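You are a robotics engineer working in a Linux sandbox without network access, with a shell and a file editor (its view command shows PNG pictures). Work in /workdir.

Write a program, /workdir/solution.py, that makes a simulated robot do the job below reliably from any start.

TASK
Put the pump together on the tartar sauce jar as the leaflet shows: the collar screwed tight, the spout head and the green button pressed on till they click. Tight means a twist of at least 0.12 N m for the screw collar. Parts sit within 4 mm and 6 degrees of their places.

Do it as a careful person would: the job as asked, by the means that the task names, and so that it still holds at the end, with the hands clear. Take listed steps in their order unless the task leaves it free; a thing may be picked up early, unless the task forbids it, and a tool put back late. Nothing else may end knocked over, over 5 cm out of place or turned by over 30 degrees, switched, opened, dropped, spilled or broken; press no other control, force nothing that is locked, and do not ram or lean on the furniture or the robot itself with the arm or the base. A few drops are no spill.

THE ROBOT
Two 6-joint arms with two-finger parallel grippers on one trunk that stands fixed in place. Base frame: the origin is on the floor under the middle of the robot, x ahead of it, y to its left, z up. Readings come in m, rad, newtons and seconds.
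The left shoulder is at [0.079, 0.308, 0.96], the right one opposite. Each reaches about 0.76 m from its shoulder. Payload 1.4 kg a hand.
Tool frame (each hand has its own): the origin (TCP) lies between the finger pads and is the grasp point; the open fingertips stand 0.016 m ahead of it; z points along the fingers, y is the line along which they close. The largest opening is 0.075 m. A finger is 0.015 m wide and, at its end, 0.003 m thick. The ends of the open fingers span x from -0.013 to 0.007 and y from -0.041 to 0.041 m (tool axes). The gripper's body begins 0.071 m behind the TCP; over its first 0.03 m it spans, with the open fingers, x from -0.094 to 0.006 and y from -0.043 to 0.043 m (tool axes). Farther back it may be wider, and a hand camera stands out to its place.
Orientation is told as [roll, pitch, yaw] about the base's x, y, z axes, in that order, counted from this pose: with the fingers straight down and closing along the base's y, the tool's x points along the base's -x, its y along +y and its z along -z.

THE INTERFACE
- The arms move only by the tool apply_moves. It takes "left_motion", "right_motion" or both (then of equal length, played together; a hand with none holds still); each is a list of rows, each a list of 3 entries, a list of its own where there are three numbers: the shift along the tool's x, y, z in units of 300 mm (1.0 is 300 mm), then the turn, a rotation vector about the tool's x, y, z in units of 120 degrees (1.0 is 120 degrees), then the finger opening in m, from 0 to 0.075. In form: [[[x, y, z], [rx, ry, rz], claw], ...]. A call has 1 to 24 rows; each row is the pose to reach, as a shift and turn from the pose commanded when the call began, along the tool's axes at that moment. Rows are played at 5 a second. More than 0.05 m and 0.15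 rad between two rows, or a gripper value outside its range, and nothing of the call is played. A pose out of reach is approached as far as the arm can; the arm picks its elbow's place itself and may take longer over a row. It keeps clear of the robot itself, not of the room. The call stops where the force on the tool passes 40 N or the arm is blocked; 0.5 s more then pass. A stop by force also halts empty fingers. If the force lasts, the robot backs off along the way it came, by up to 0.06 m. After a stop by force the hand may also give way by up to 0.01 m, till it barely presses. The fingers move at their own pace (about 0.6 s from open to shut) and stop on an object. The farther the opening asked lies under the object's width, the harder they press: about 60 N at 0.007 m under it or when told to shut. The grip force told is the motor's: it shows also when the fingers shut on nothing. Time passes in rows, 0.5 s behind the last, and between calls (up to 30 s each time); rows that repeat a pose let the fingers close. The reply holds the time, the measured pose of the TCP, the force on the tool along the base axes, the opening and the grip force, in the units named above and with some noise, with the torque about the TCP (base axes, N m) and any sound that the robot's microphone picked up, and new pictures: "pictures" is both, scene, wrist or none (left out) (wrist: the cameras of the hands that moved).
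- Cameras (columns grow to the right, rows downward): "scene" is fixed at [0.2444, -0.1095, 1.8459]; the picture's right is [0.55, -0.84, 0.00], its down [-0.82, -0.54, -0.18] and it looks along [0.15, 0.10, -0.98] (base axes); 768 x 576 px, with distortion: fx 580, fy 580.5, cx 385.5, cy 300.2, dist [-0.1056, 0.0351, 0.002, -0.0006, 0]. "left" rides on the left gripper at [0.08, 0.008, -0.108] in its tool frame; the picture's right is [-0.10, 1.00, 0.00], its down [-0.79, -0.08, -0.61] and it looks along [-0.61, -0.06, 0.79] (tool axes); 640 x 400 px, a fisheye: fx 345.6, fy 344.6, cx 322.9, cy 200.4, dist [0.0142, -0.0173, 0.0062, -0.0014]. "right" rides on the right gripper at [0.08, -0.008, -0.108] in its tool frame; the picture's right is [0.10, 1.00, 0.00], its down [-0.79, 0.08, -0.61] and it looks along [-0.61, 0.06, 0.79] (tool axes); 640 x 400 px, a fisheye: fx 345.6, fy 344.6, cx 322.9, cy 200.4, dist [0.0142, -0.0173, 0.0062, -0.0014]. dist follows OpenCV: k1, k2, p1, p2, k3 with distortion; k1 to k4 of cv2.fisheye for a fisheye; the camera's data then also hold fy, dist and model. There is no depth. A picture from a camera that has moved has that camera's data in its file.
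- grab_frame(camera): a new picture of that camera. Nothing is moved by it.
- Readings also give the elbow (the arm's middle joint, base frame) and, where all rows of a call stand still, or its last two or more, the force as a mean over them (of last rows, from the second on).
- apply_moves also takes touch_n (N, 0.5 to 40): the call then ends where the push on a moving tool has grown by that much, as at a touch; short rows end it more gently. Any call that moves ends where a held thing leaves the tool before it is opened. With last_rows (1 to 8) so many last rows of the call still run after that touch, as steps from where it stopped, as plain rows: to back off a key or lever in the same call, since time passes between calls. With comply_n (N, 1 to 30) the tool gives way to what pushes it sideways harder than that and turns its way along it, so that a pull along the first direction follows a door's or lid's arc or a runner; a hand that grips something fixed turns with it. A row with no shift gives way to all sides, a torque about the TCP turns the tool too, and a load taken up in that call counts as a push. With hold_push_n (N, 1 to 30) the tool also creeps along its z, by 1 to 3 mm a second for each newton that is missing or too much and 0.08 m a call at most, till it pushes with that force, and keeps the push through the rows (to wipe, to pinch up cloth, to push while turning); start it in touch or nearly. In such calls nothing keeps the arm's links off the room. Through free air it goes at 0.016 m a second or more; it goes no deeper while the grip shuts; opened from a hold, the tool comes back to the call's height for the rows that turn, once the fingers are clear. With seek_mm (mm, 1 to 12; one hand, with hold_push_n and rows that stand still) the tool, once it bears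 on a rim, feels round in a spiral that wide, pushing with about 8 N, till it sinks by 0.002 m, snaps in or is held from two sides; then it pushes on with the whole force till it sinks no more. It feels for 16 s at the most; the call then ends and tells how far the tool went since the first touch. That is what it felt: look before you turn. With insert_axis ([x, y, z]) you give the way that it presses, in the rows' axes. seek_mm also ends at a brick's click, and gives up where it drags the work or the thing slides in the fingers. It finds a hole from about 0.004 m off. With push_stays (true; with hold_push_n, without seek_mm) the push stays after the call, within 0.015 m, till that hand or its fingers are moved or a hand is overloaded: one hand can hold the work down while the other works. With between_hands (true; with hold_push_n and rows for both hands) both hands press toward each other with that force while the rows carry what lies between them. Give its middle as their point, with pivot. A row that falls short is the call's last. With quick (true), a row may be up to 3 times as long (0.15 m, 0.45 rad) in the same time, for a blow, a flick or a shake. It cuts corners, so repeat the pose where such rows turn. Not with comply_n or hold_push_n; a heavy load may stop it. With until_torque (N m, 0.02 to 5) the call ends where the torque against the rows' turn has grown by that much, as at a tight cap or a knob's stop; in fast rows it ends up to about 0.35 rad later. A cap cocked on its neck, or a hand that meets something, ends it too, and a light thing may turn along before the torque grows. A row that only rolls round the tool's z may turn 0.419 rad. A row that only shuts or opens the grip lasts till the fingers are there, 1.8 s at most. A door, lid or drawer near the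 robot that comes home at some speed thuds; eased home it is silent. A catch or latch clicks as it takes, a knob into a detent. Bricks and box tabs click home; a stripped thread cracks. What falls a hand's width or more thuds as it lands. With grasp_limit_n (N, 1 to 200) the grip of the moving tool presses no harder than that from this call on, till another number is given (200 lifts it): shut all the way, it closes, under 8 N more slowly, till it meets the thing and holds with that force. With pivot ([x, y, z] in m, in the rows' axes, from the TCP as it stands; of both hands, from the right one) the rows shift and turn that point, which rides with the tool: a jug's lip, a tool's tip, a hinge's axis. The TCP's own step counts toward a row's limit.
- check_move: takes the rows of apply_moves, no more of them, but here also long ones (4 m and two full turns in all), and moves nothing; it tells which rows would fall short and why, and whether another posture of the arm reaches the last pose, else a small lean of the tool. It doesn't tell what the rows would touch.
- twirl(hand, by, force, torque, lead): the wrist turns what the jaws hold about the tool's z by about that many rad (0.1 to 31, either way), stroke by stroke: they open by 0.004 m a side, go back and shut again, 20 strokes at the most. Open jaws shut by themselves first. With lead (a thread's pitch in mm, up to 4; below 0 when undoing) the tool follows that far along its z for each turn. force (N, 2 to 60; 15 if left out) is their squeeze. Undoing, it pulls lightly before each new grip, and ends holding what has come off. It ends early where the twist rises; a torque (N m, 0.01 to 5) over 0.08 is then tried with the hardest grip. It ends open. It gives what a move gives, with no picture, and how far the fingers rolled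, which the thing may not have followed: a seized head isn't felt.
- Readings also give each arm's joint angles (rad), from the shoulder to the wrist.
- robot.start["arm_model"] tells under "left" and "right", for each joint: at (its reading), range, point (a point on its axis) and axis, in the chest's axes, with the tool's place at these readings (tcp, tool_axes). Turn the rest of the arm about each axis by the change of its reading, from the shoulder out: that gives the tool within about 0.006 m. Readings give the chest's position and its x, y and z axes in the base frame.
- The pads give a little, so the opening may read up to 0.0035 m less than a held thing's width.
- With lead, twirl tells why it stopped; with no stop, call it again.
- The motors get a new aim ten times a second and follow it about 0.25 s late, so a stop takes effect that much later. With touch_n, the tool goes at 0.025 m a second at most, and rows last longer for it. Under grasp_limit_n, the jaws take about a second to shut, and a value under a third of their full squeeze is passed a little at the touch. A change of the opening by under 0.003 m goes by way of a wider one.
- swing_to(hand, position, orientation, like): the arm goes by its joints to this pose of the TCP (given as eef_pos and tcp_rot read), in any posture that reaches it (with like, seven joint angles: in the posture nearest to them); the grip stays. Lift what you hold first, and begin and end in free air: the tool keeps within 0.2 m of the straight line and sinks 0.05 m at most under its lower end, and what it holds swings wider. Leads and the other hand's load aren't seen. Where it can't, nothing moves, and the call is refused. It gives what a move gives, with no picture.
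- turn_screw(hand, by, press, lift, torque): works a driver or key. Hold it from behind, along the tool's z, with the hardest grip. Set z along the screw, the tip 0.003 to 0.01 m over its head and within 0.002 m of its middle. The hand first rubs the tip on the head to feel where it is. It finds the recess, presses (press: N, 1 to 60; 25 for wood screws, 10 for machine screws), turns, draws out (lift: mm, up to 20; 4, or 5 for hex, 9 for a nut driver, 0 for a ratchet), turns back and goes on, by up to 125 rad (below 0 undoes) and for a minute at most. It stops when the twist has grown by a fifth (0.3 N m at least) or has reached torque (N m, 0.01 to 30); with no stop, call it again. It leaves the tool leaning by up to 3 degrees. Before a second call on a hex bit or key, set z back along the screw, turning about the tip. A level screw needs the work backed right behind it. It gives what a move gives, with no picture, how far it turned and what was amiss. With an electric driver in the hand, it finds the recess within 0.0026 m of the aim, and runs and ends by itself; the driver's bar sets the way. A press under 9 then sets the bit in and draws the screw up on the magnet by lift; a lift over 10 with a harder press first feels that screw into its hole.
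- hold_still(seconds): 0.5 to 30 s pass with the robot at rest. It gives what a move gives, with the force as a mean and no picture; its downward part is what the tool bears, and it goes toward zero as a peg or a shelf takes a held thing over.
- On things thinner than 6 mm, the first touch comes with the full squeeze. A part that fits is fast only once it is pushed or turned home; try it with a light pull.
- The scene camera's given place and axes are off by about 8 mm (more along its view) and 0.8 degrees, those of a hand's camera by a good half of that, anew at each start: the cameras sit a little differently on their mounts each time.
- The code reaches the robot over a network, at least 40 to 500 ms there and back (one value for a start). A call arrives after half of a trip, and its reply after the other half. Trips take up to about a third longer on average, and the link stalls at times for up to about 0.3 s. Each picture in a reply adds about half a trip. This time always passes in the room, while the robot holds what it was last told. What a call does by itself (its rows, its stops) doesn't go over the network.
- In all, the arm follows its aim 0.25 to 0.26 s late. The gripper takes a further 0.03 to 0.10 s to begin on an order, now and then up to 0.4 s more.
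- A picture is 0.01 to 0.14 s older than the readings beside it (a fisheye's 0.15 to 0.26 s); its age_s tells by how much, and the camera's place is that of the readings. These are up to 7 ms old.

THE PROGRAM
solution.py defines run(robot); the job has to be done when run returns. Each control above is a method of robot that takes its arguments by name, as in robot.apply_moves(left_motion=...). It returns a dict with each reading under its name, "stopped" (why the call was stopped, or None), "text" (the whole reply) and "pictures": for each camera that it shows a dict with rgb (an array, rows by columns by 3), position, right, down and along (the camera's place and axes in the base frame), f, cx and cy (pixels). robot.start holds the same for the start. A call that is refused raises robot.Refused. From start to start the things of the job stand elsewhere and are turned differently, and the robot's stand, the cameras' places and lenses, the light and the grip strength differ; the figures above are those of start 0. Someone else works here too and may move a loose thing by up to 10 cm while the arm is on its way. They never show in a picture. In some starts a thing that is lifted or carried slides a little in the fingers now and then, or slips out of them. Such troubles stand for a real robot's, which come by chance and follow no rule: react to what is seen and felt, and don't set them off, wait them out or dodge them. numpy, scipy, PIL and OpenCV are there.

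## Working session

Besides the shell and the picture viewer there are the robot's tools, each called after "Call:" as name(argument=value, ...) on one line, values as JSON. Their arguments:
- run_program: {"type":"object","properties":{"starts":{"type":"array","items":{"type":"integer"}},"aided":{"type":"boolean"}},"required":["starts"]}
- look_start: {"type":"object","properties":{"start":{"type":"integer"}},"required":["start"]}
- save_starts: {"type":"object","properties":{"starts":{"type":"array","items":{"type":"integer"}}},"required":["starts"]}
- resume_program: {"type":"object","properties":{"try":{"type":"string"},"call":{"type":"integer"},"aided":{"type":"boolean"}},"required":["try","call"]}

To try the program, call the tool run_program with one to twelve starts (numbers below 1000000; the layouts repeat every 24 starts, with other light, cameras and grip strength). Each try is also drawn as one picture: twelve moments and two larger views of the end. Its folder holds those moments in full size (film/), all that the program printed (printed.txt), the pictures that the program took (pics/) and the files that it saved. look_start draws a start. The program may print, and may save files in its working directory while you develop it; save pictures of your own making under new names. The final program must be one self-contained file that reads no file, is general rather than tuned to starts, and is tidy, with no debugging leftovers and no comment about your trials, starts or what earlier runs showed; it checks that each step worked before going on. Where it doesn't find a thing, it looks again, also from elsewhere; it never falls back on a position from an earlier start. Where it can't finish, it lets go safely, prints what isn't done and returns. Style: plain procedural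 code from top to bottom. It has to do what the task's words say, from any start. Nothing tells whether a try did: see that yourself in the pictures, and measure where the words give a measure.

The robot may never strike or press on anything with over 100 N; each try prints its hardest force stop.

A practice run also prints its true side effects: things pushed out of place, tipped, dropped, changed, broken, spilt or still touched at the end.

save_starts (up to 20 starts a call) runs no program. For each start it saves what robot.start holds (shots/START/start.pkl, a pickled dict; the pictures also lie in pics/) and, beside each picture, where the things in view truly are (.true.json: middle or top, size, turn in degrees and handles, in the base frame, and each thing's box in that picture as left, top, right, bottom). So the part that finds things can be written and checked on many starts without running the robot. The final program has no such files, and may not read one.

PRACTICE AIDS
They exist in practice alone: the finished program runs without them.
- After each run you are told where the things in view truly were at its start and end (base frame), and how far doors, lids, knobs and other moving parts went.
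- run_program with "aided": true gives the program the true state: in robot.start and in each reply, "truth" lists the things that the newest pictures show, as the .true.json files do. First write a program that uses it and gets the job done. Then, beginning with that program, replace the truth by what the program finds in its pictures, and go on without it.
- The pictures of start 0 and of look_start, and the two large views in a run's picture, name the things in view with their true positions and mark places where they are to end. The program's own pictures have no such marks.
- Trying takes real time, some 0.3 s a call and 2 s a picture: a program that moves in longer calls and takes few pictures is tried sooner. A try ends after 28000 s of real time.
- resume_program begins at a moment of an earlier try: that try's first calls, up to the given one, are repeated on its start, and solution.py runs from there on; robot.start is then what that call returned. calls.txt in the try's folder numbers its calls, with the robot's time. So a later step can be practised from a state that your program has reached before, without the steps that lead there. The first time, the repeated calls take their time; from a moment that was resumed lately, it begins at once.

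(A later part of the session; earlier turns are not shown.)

Call:
run_program(starts=[236,237,238,239,240,241,242,243,244,245,246,247])

```text
start 236: the program ran to its end; ended at 1205 s after 620 calls; force stops 0; side effects: none; picture: runs/038_start236/film.png
truly, at the start (base frame, m): steel sauce jar middle [0.463, 0.041, 0.802], turned -82.0 degrees; square jar lid middle [0.491, 0.22, 0.765], turned -5.0 degrees; pump barrel middle [0.357, 0.166, 0.807], turned -67.0 degrees; valve ball middle [0.291, -0.117, 0.747], turned -146.0 degrees; pump spring middle [0.356, -0.012, 0.775], turned -46.0 degrees; pump plunger middle [0.525, -0.11, 0.8], turned -90.0 degrees; portion ring middle [0.6, 0.043, 0.745], turned -147.0 degrees; portion ring middle [0.572, -0.024, 0.745], turned -173.0 degrees; screw collar middle [0.382, -0.176, 0.763], turned 80.0 degrees; spout head middle [0.3, 0.08, 0.758], turned -2.0 degrees; push button middle [0.54, -0.173, 0.756], turned 119.0 degrees; grey spout board middle [0.445, -0.175, 0.75], turned -90.0 degrees; grey pump board middle [0.462, 0.306, 0.755], turned -89.0 degrees
truly, at the end (base frame, m): steel sauce jar middle [0.442, 0.029, 0.802], turned -84.0 degrees; square jar lid middle [0.442, 0.028, 0.875], turned 95.0 degrees; pump plunger middle [0.442, 0.028, 0.917], turned -57.0 degrees; portion ring middle [0.442, 0.028, 0.919], turned -160.0 degrees; portion ring middle [0.442, 0.028, 0.93], turned 118.0 degrees; screw collar middle [0.442, 0.028, 0.898], turned 69.0 degrees; spout head middle [0.439, 0.066, 0.973], turned -85.0 degrees; push button middle [0.443, 0.028, 0.993], turned 157.0 degrees; grey pump board middle [0.462, 0.306, 0.755], turned -89.0 degrees
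Setback: the barrel slipped out of the fingers.
Setback: the right arm had to keep clear of the robot.
The pump is together.

start 237: the program ran to its end; ended at 890 s after 421 calls; force stops 0; side effects: none; picture: runs/038_start237/film.png
truly, at the start (base frame, m): steel sauce jar middle [0.595, -0.017, 0.802], turned -76.0 degrees; square jar lid middle [0.423, 0.088, 0.762], turned 83.0 degrees; pump barrel middle [0.409, 0.305, 0.815], turned 28.0 degrees; valve ball middle [0.426, -0.117, 0.755], turned 16.0 degrees; pump spring middle [0.52, 0.208, 0.783], turned -105.0 degrees; pump plunger middle [0.525, -0.16, 0.801], turned -90.0 degrees; portion ring middle [0.297, 0.043, 0.745], turned -18.0 degrees; portion ring middle [0.279, -0.313, 0.745], turned -102.0 degrees; screw collar middle [0.594, -0.331, 0.76], turned -97.0 degrees; spout head middle [0.401, -0.383, 0.758], turned -177.0 degrees; push button middle [0.564, -0.244, 0.756], turned 51.0 degrees; grey pump board middle [0.445, 0.235, 0.755], turned -90.0 degrees; grey spout board middle [0.445, -0.225, 0.75], turned -90.0 degrees
truly, at the end (base frame, m): steel sauce jar middle [0.423, 0.008, 0.802], turned -80.0 degrees; square jar lid middle [0.423, 0.008, 0.875], turned -171.0 degrees; pump plunger middle [0.423, 0.008, 0.917], turned -64.0 degrees; portion ring middle [0.423, 0.008, 0.92], turned 60.0 degrees; portion ring middle [0.423, 0.008, 0.931], turned 173.0 degrees; screw collar middle [0.423, 0.008, 0.899], turned -94.0 degrees; spout head middle [0.416, 0.045, 0.973], turned -80.0 degrees; push button middle [0.423, 0.008, 0.993], turned 83.0 degrees; grey pump board middle [0.445, 0.235, 0.755], turned -90.0 degrees; grey spout board middle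 [0.445, -0.225, 0.75], turned -90.0 degrees
The pump is together.

start 238: the program ran to its end; ended at 966 s after 406 calls; force stops 0; side effects: none; picture: runs/038_start238/film.png
truly, at the start (base frame, m): steel sauce jar middle [0.474, -0.019, 0.802], turned -90.0 degrees; square jar lid middle [0.564, 0.282, 0.765], turned 18.0 degrees; pump barrel middle [0.584, 0.059, 0.807], turned 174.0 degrees; valve ball middle [0.287, 0.233, 0.747], turned -161.0 degrees; pump spring middle [0.305, 0.065, 0.775], turned 90.0 degrees; pump plunger middle [0.525, -0.21, 0.801], turned -90.0 degrees; portion ring middle [0.601, -0.009, 0.745], turned 157.0 degrees; portion ring middle [0.3, -0.067, 0.745], turned 1.0 degrees; screw collar middle [0.357, -0.086, 0.755], turned 89.0 degrees; spout head middle [0.444, -0.4, 0.762], turned -64.0 degrees; push button middle [0.546, -0.391, 0.754], turned -78.0 degrees; grey pump board middle [0.458, 0.232, 0.755], turned -89.0 degrees; grey spout board middle [0.445, -0.275, 0.75], turned -90.0 degrees
truly, at the end (base frame, m): steel sauce jar middle [0.407, 0.036, 0.802], turned -88.0 degrees; square jar lid middle [0.407, 0.036, 0.875], turned 90.0 degrees; pump plunger middle [0.407, 0.036, 0.917], turned -57.0 degrees; portion ring middle [0.407, 0.036, 0.931], turned 128.0 degrees; portion ring middle [0.407, 0.036, 0.92], turned -104.0 degrees; screw collar middle [0.407, 0.036, 0.899], turned 82.0 degrees; spout head middle [0.406, 0.074, 0.973], turned -88.0 degrees; push button middle [0.408, 0.036, 0.993], turned 33.0 degrees; grey spout board middle [0.445, -0.275, 0.75], turned -90.0 degrees
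The pump is together.

start 239: the program ran to its end; ended at 816 s after 417 calls; force stops 0; side effects: none; picture: runs/038_start239/film.png
truly, at the start (base frame, m): steel sauce jar middle [0.575, -0.017, 0.802], turned -89.0 degrees; square jar lid middle [0.462, 0.169, 0.765], turned -40.0 degrees; pump barrel middle [0.423, 0.006, 0.807], turned 27.0 degrees; valve ball middle [0.5, 0.279, 0.755], turned -35.0 degrees; pump spring middle [0.501, 0.402, 0.775], turned 46.0 degrees; pump plunger middle [0.575, -0.21, 0.801], turned -90.0 degrees; portion ring middle [0.635, -0.344, 0.751], turned -79.0 degrees; portion ring middle [0.556, -0.271, 0.753], turned -93.0 degrees; screw collar middle [0.396, -0.368, 0.763], turned 75.0 degrees; spout head middle [0.513, -0.403, 0.762], turned -151.0 degrees; push button middle [0.4, -0.441, 0.748], turned -86.0 degrees; grey pump board middle [0.464, 0.197, 0.755], turned -90.0 degrees; grey spout board middle [0.495, -0.275, 0.75], turned -90.0 degrees
truly, at the end (base frame, m): steel sauce jar middle [0.456, -0.052, 0.802], turned -92.0 degrees; square jar lid middle [0.455, -0.051, 0.875], turned -3.0 degrees; pump plunger middle [0.455, -0.052, 0.917], turned -54.0 degrees; portion ring middle [0.455, -0.052, 0.93], turned -14.0 degrees; portion ring middle [0.455, -0.052, 0.919], turned -9.0 degrees; screw collar middle [0.455, -0.051, 0.898], turned 76.0 degrees; spout head middle [0.457, -0.013, 0.973], turned -92.0 degrees; push button middle [0.456, -0.051, 0.993], turned -12.0 degrees; grey spout board middle [0.495, -0.275, 0.75], turned -90.0 degrees
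The pump is together.

start 240: the program ran to its end; ended at 902 s after 443 calls; force stops 0; side effects: none; picture: runs/038_start240/film.png
truly, at the start (base frame, m): steel sauce jar middle [0.367, -0.1, 0.802], turned -96.0 degrees; square jar lid middle [0.529, 0.181, 0.765], turned 60.0 degrees; pump barrel middle [0.364, 0.005, 0.801], turned 110.0 degrees; valve ball middle [0.55, -0.198, 0.747], turned 39.0 degrees; pump spring middle [0.678, 0.112, 0.775], turned 150.0 degrees; pump plunger middle [0.575, -0.26, 0.8], turned -90.0 degrees; portion ring middle [0.469, -0.198, 0.745], turned -139.0 degrees; portion ring middle [0.613, -0.139, 0.745], turned 155.0 degrees; screw collar middle [0.385, -0.223, 0.763], turned -166.0 degrees; spout head middle [0.403, -0.48, 0.758], turned 146.0 degrees; push button middle [0.663, -0.272, 0.748], turned 142.0 degrees; grey spout board middle [0.495, -0.325, 0.75], turned -90.0 degrees; grey pump board middle [0.489, 0.155, 0.755], turned -91.0 degrees
truly, at the end (base frame, m): steel sauce jar middle [0.37, -0.1, 0.802], turned -97.0 degrees; square jar lid middle [0.37, -0.099, 0.875], turned -8.0 degrees; pump plunger middle [0.37, -0.099, 0.917], turned -60.0 degrees; portion ring middle [0.371, -0.099, 0.931], turned -170.0 degrees; portion ring middle [0.37, -0.099, 0.92], turned -142.0 degrees; screw collar middle [0.37, -0.099, 0.899], turned 110.0 degrees; spout head middle [0.375, -0.062, 0.973], turned -96.0 degrees; push button middle [0.371, -0.1, 0.993], turned 173.0 degrees; grey spout board middle [0.495, -0.325, 0.75], turned -90.0 degrees
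The pump is together.

start 241: the program ran to its end; ended at 896 s after 443 calls; force stops 0; side effects: none; picture: runs/038_start241/film.png
truly, at the start (base frame, m): steel sauce jar middle [0.619, -0.034, 0.802], turned 178.0 degrees; square jar lid middle [0.554, 0.259, 0.765], turned 32.0 degrees; pump barrel middle [0.346, 0.106, 0.807], turned 129.0 degrees; valve ball middle [0.311, -0.202, 0.747], turned -91.0 degrees; pump spring middle [0.348, -0.116, 0.775], turned 145.0 degrees; pump plunger middle [0.575, -0.21, 0.8], turned -90.0 degrees; portion ring middle [0.329, -0.015, 0.745], turned 140.0 degrees; portion ring middle [0.332, -0.258, 0.745], turned -150.0 degrees; screw collar middle [0.429, -0.332, 0.763], turned 10.0 degrees; spout head middle [0.439, -0.451, 0.758], turned 13.0 degrees; push button middle [0.51, -0.14, 0.748], turned 172.0 degrees; grey spout board middle [0.495, -0.275, 0.75], turned -90.0 degrees; grey pump board middle [0.525, 0.225, 0.755], turned -95.0 degrees
truly, at the end (base frame, m): steel sauce jar middle [0.451, -0.045, 0.802], turned 175.0 degrees; square jar lid middle [0.451, -0.045, 0.875], turned -7.0 degrees; pump plunger middle [0.451, -0.045, 0.917], turned 1.0 degrees; portion ring middle [0.451, -0.045, 0.931], turned 58.0 degrees; portion ring middle [0.451, -0.045, 0.92], turned -13.0 degrees; screw collar middle [0.451, -0.045, 0.899], turned -19.0 degrees; spout head middle [0.489, -0.05, 0.972], turned 174.0 degrees; push button middle [0.452, -0.046, 0.993], turned 85.0 degrees
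Setback: the ring isn't where it was.
The pump is together.

start 242: the program ran to its end; ended at 840 s after 369 calls; force stops 0; side effects: none; picture: runs/038_start242/film.png
truly, at the start (base frame, m): steel sauce jar middle [0.53, 0.034, 0.802], turned 98.0 degrees; square jar lid middle [0.566, 0.251, 0.765], turned 80.0 degrees; pump barrel middle [0.488, 0.477, 0.807], turned 25.0 degrees; valve ball middle [0.565, 0.137, 0.747], turned 111.0 degrees; pump spring middle [0.319, 0.271, 0.783], turned -132.0 degrees; pump plunger middle [0.525, -0.11, 0.8], turned -90.0 degrees; portion ring middle [0.421, -0.335, 0.745], turned 125.0 degrees; portion ring middle [0.321, -0.117, 0.753], turned -18.0 degrees; screw collar middle [0.437, -0.121, 0.763], turned 30.0 degrees; spout head middle [0.341, 0.011, 0.758], turned -124.0 degrees; push button middle [0.276, -0.253, 0.748], turned -23.0 degrees; grey pump board middle [0.452, 0.278, 0.755], turned -90.0 degrees; grey spout board middle [0.445, -0.175, 0.75], turned -90.0 degrees
truly, at the end (base frame, m): steel sauce jar middle [0.455, 0.068, 0.802], turned 98.0 degrees; square jar lid middle [0.455, 0.068, 0.875], turned -83.0 degrees; pump plunger middle [0.455, 0.068, 0.917], turned -64.0 degrees; portion ring middle [0.455, 0.067, 0.93], turned 130.0 degrees; portion ring middle [0.455, 0.067, 0.919], turned 18.0 degrees; screw collar middle [0.455, 0.068, 0.898], turned -31.0 degrees; spout head middle [0.46, 0.03, 0.972], turned 97.0 degrees; push button middle [0.455, 0.067, 0.993], turned 11.0 degrees; grey pump board middle [0.452, 0.278, 0.755], turned -90.0 degrees
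The pump is together.

start 243: the program ran to its end; ended at 965 s after 480 calls; force stops 0; side effects: none; picture: runs/038_start243/film.png
truly, at the start (base frame, m): steel sauce jar middle [0.626, 0.049, 0.802], turned 85.0 degrees; square jar lid middle [0.643, 0.205, 0.765], turned 72.0 degrees; pump barrel middle [0.425, 0.385, 0.815], turned -13.0 degrees; valve ball middle [0.43, 0.244, 0.755], turned 95.0 degrees; pump spring middle [0.553, 0.332, 0.783], turned 176.0 degrees; pump plunger middle [0.625, -0.11, 0.801], turned -90.0 degrees; portion ring middle [0.412, 0.111, 0.745], turned -172.0 degrees; portion ring middle [0.707, -0.154, 0.745], turned -5.0 degrees; screw collar middle [0.584, -0.308, 0.76], turned -134.0 degrees; spout head middle [0.54, -0.191, 0.766], turned -90.0 degrees; push button middle [0.433, 0.029, 0.748], turned -136.0 degrees; grey pump board middle [0.545, 0.285, 0.755], turned -90.0 degrees; grey spout board middle [0.545, -0.175, 0.75], turned -90.0 degrees
truly, at the end (base frame, m): steel sauce jar middle [0.457, 0.065, 0.802], turned 88.0 degrees; square jar lid middle [0.457, 0.063, 0.875], turned -2.0 degrees; pump plunger middle [0.456, 0.063, 0.917], turned -56.0 degrees; portion ring middle [0.457, 0.063, 0.919], turned 131.0 degrees; portion ring middle [0.457, 0.062, 0.93], turned -21.0 degrees; screw collar middle [0.457, 0.063, 0.898], turned -70.0 degrees; spout head middle [0.455, 0.025, 0.973], turned 87.0 degrees; push button middle [0.457, 0.063, 0.993], turned 86.0 degrees
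Setback: the button isn't where it was.
The pump is together.

start 244: the program ran to its end; ended at 829 s after 435 calls; force stops 0; side effects: none; picture: runs/038_start244/film.png
truly, at the start (base frame, m): steel sauce jar middle [0.427, 0.124, 0.802], turned 19.0 degrees; square jar lid middle [0.625, 0.344, 0.765], turned -12.0 degrees; pump barrel middle [0.481, 0.361, 0.815], turned 126.0 degrees; valve ball middle [0.355, 0.31, 0.747], turned 106.0 degrees; pump spring middle [0.499, 0.433, 0.783], turned -157.0 degrees; pump plunger middle [0.575, -0.06, 0.801], turned -90.0 degrees; portion ring middle [0.559, -0.166, 0.753], turned 164.0 degrees; portion ring middle [0.47, -0.201, 0.753], turned -84.0 degrees; screw collar middle [0.593, -0.245, 0.761], turned 105.0 degrees; spout head middle [0.326, -0.162, 0.758], turned 72.0 degrees; push button middle [0.475, -0.043, 0.756], turned -19.0 degrees; grey pump board middle [0.513, 0.351, 0.755], turned -91.0 degrees; grey spout board middle [0.495, -0.125, 0.75], turned -90.0 degrees
truly, at the end (base frame, m): steel sauce jar middle [0.427, 0.124, 0.802], turned 19.0 degrees; square jar lid middle [0.428, 0.124, 0.875], turned -72.0 degrees; portion ring middle [0.429, 0.123, 0.931], turned -98.0 degrees; portion ring middle [0.429, 0.124, 0.92], turned -98.0 degrees; screw collar middle [0.428, 0.124, 0.899], turned -130.0 degrees; spout head middle [0.392, 0.111, 0.973], turned 19.0 degrees; push button middle [0.428, 0.123, 0.993], turned -19.0 degrees; grey pump board middle [0.513, 0.351, 0.755], turned -91.0 degrees
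The pump is together.

start 245: the program ran to its end; ended at 740 s after 367 calls; force stops 0; side effects: none; picture: runs/038_start245/film.png
truly, at the start (base frame, m): steel sauce jar middle [0.442, 0.081, 0.802], turned -79.0 degrees; square jar lid middle [0.565, 0.32, 0.765], turned -87.0 degrees; pump barrel middle [0.347, 0.409, 0.807], turned -162.0 degrees; valve ball middle [0.51, 0.434, 0.755], turned 131.0 degrees; pump spring middle [0.619, 0.13, 0.775], turned -9.0 degrees; pump plunger middle [0.575, -0.06, 0.801], turned -90.0 degrees; portion ring middle [0.634, -0.023, 0.752], turned -33.0 degrees; portion ring middle [0.335, 0.052, 0.745], turned -71.0 degrees; screw collar middle [0.644, -0.088, 0.761], turned 75.0 degrees; spout head middle [0.49, -0.141, 0.766], turned -90.0 degrees; push button middle [0.441, -0.242, 0.754], turned -145.0 degrees; grey spout board middle [0.495, -0.125, 0.75], turned -90.0 degrees; grey pump board middle [0.545, 0.359, 0.755], turned -97.0 degrees
truly, at the end (base frame, m): steel sauce jar middle [0.442, 0.081, 0.802], turned -79.0 degrees; square jar lid middle [0.441, 0.082, 0.875], turned -80.0 degrees; pump plunger middle [0.44, 0.082, 0.917], turned -60.0 degrees; portion ring middle [0.441, 0.083, 0.931], turned -1.0 degrees; portion ring middle [0.441, 0.083, 0.92], turned -109.0 degrees; screw collar middle [0.441, 0.082, 0.899], turned 113.0 degrees; spout head middle [0.434, 0.12, 0.972], turned -79.0 degrees; push button middle [0.441, 0.083, 0.993], turned -27.0 degrees
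Setback: the collar isn't where it was.
The pump is together.

start 246: the program ran to its end; ended at 907 s after 446 calls; force stops 0; side effects: none; picture: runs/038_start246/film.png
truly, at the start (base frame, m): steel sauce jar middle [0.614, -0.079, 0.802], turned 155.0 degrees; square jar lid middle [0.49, 0.254, 0.765], turned 116.0 degrees; pump barrel middle [0.402, -0.033, 0.807], turned -71.0 degrees; valve ball middle [0.595, 0.073, 0.755], turned -97.0 degrees; pump spring middle [0.39, 0.071, 0.783], turned -84.0 degrees; pump plunger middle [0.575, -0.26, 0.801], turned -90.0 degrees; portion ring middle [0.478, -0.44, 0.751], turned -13.0 degrees; portion ring middle [0.432, -0.099, 0.745], turned -153.0 degrees; screw collar middle [0.367, -0.394, 0.763], turned 130.0 degrees; spout head middle [0.49, -0.341, 0.766], turned -90.0 degrees; push button middle [0.365, -0.132, 0.748], turned 114.0 degrees; grey spout board middle [0.495, -0.325, 0.75], turned -90.0 degrees; grey pump board middle [0.502, 0.141, 0.755], turned -91.0 degrees
truly, at the end (base frame, m): steel sauce jar middle [0.416, -0.091, 0.802], turned 153.0 degrees; square jar lid middle [0.416, -0.091, 0.875], turned -28.0 degrees; pump plunger middle [0.417, -0.091, 0.917], turned -68.0 degrees; portion ring middle [0.416, -0.091, 0.92], turned 89.0 degrees; portion ring middle [0.416, -0.091, 0.931], turned -120.0 degrees; screw collar middle [0.416, -0.091, 0.899], turned -164.0 degrees; spout head middle [0.451, -0.109, 0.973], turned 152.0 degrees; push button middle [0.418, -0.091, 0.993], turned 122.0 degrees; grey spout board middle [0.495, -0.325, 0.75], turned -90.0 degrees
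The pump is together.

start 247: the program ran to its end; ended at 828 s after 387 calls; force stops 0; side effects: none; picture: runs/038_start247/film.png
truly, at the start (base frame, m): steel sauce jar middle [0.599, 0.086, 0.802], turned 82.0 degrees; square jar lid middle [0.527, 0.408, 0.765], turned 119.0 degrees; pump barrel middle [0.314, 0.174, 0.807], turned 106.0 degrees; valve ball middle [0.42, 0.202, 0.747], turned -21.0 degrees; pump spring middle [0.29, 0.028, 0.775], turned 148.0 degrees; pump plunger middle [0.525, -0.06, 0.801], turned -90.0 degrees; portion ring middle [0.442, -0.232, 0.753], turned 54.0 degrees; portion ring middle [0.278, -0.02, 0.745], turned 81.0 degrees; screw collar middle [0.524, -0.217, 0.763], turned -73.0 degrees; spout head middle [0.404, -0.002, 0.762], turned 45.0 degrees; push button middle [0.35, -0.164, 0.756], turned 83.0 degrees; grey pump board middle [0.445, 0.335, 0.755], turned -90.0 degrees; grey spout board middle [0.445, -0.125, 0.75], turned -90.0 degrees
truly, at the end (base frame, m): steel sauce jar middle [0.409, 0.096, 0.802], turned 83.0 degrees; square jar lid middle [0.41, 0.097, 0.875], turned 83.0 degrees; pump plunger middle [0.409, 0.097, 0.917], turned -62.0 degrees; portion ring middle [0.409, 0.097, 0.92], turned 45.0 degrees; portion ring middle [0.41, 0.097, 0.931], turned -171.0 degrees; screw collar middle [0.41, 0.097, 0.899], turned -72.0 degrees; spout head middle [0.405, 0.059, 0.973], turned 83.0 degrees; push button middle [0.41, 0.097, 0.993], turned -176.0 degrees; grey pump board middle [0.445, 0.335, 0.755], turned -90.0 degrees
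The pump is together.
```

```bash
cd /workdir; cmp solution.py runs/038_start247/solution.py && echo same; timeout 30 python3 - <<'E'
import glob
from PIL import Image, ImageDraw
S=Image.new('RGB',(480*4,360*3))
for i,s in enumerate(range(236,248)):
    im=Image.open(sorted(glob.glob(f'runs/038_start{s}/film/*.png'))[-1]).convert('RGB').resize((480,360))
    ImageDraw.Draw(im).text((5,5),str(s),fill=(255,255,0)); S.paste(im,(480*(i%4),360*(i//4)))
S.save('/tmp/ends2.png'); print('ok')
E
```

```text
same
ok
```

View /tmp/ends2.png

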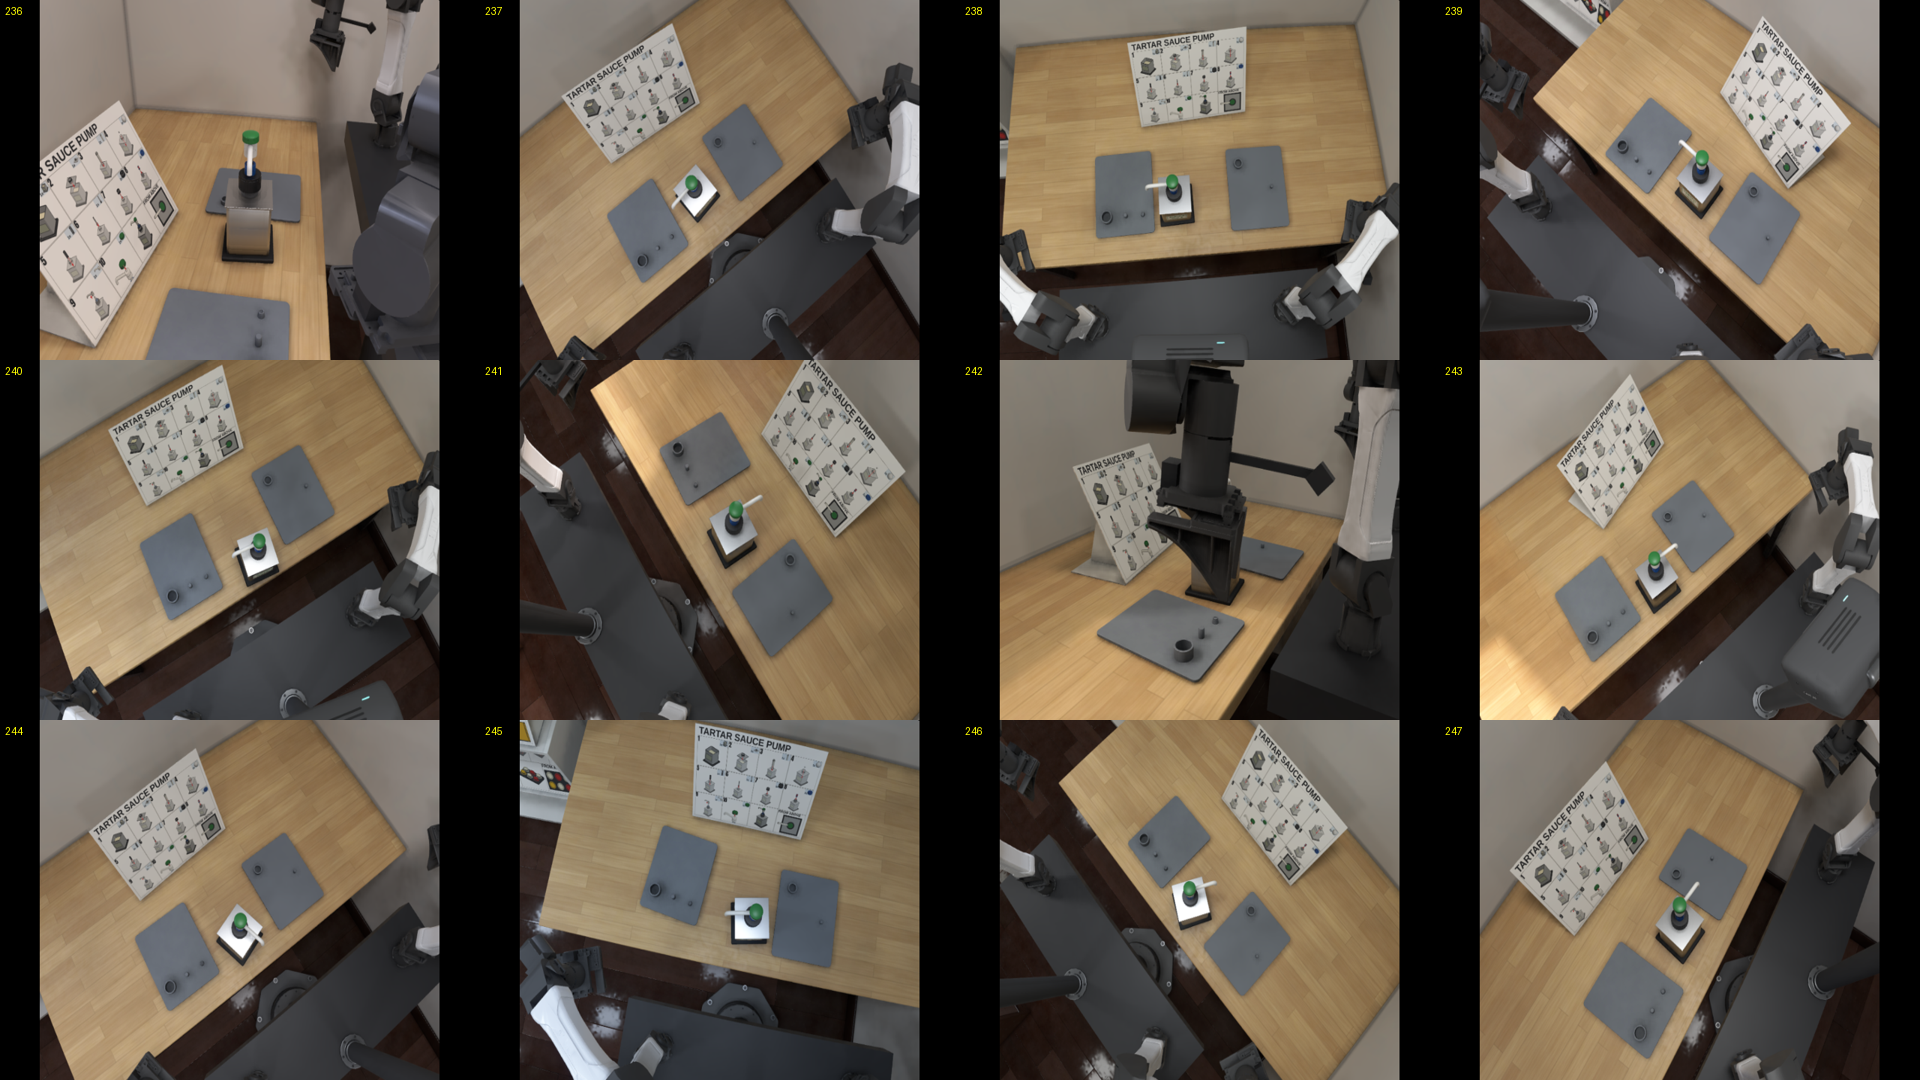

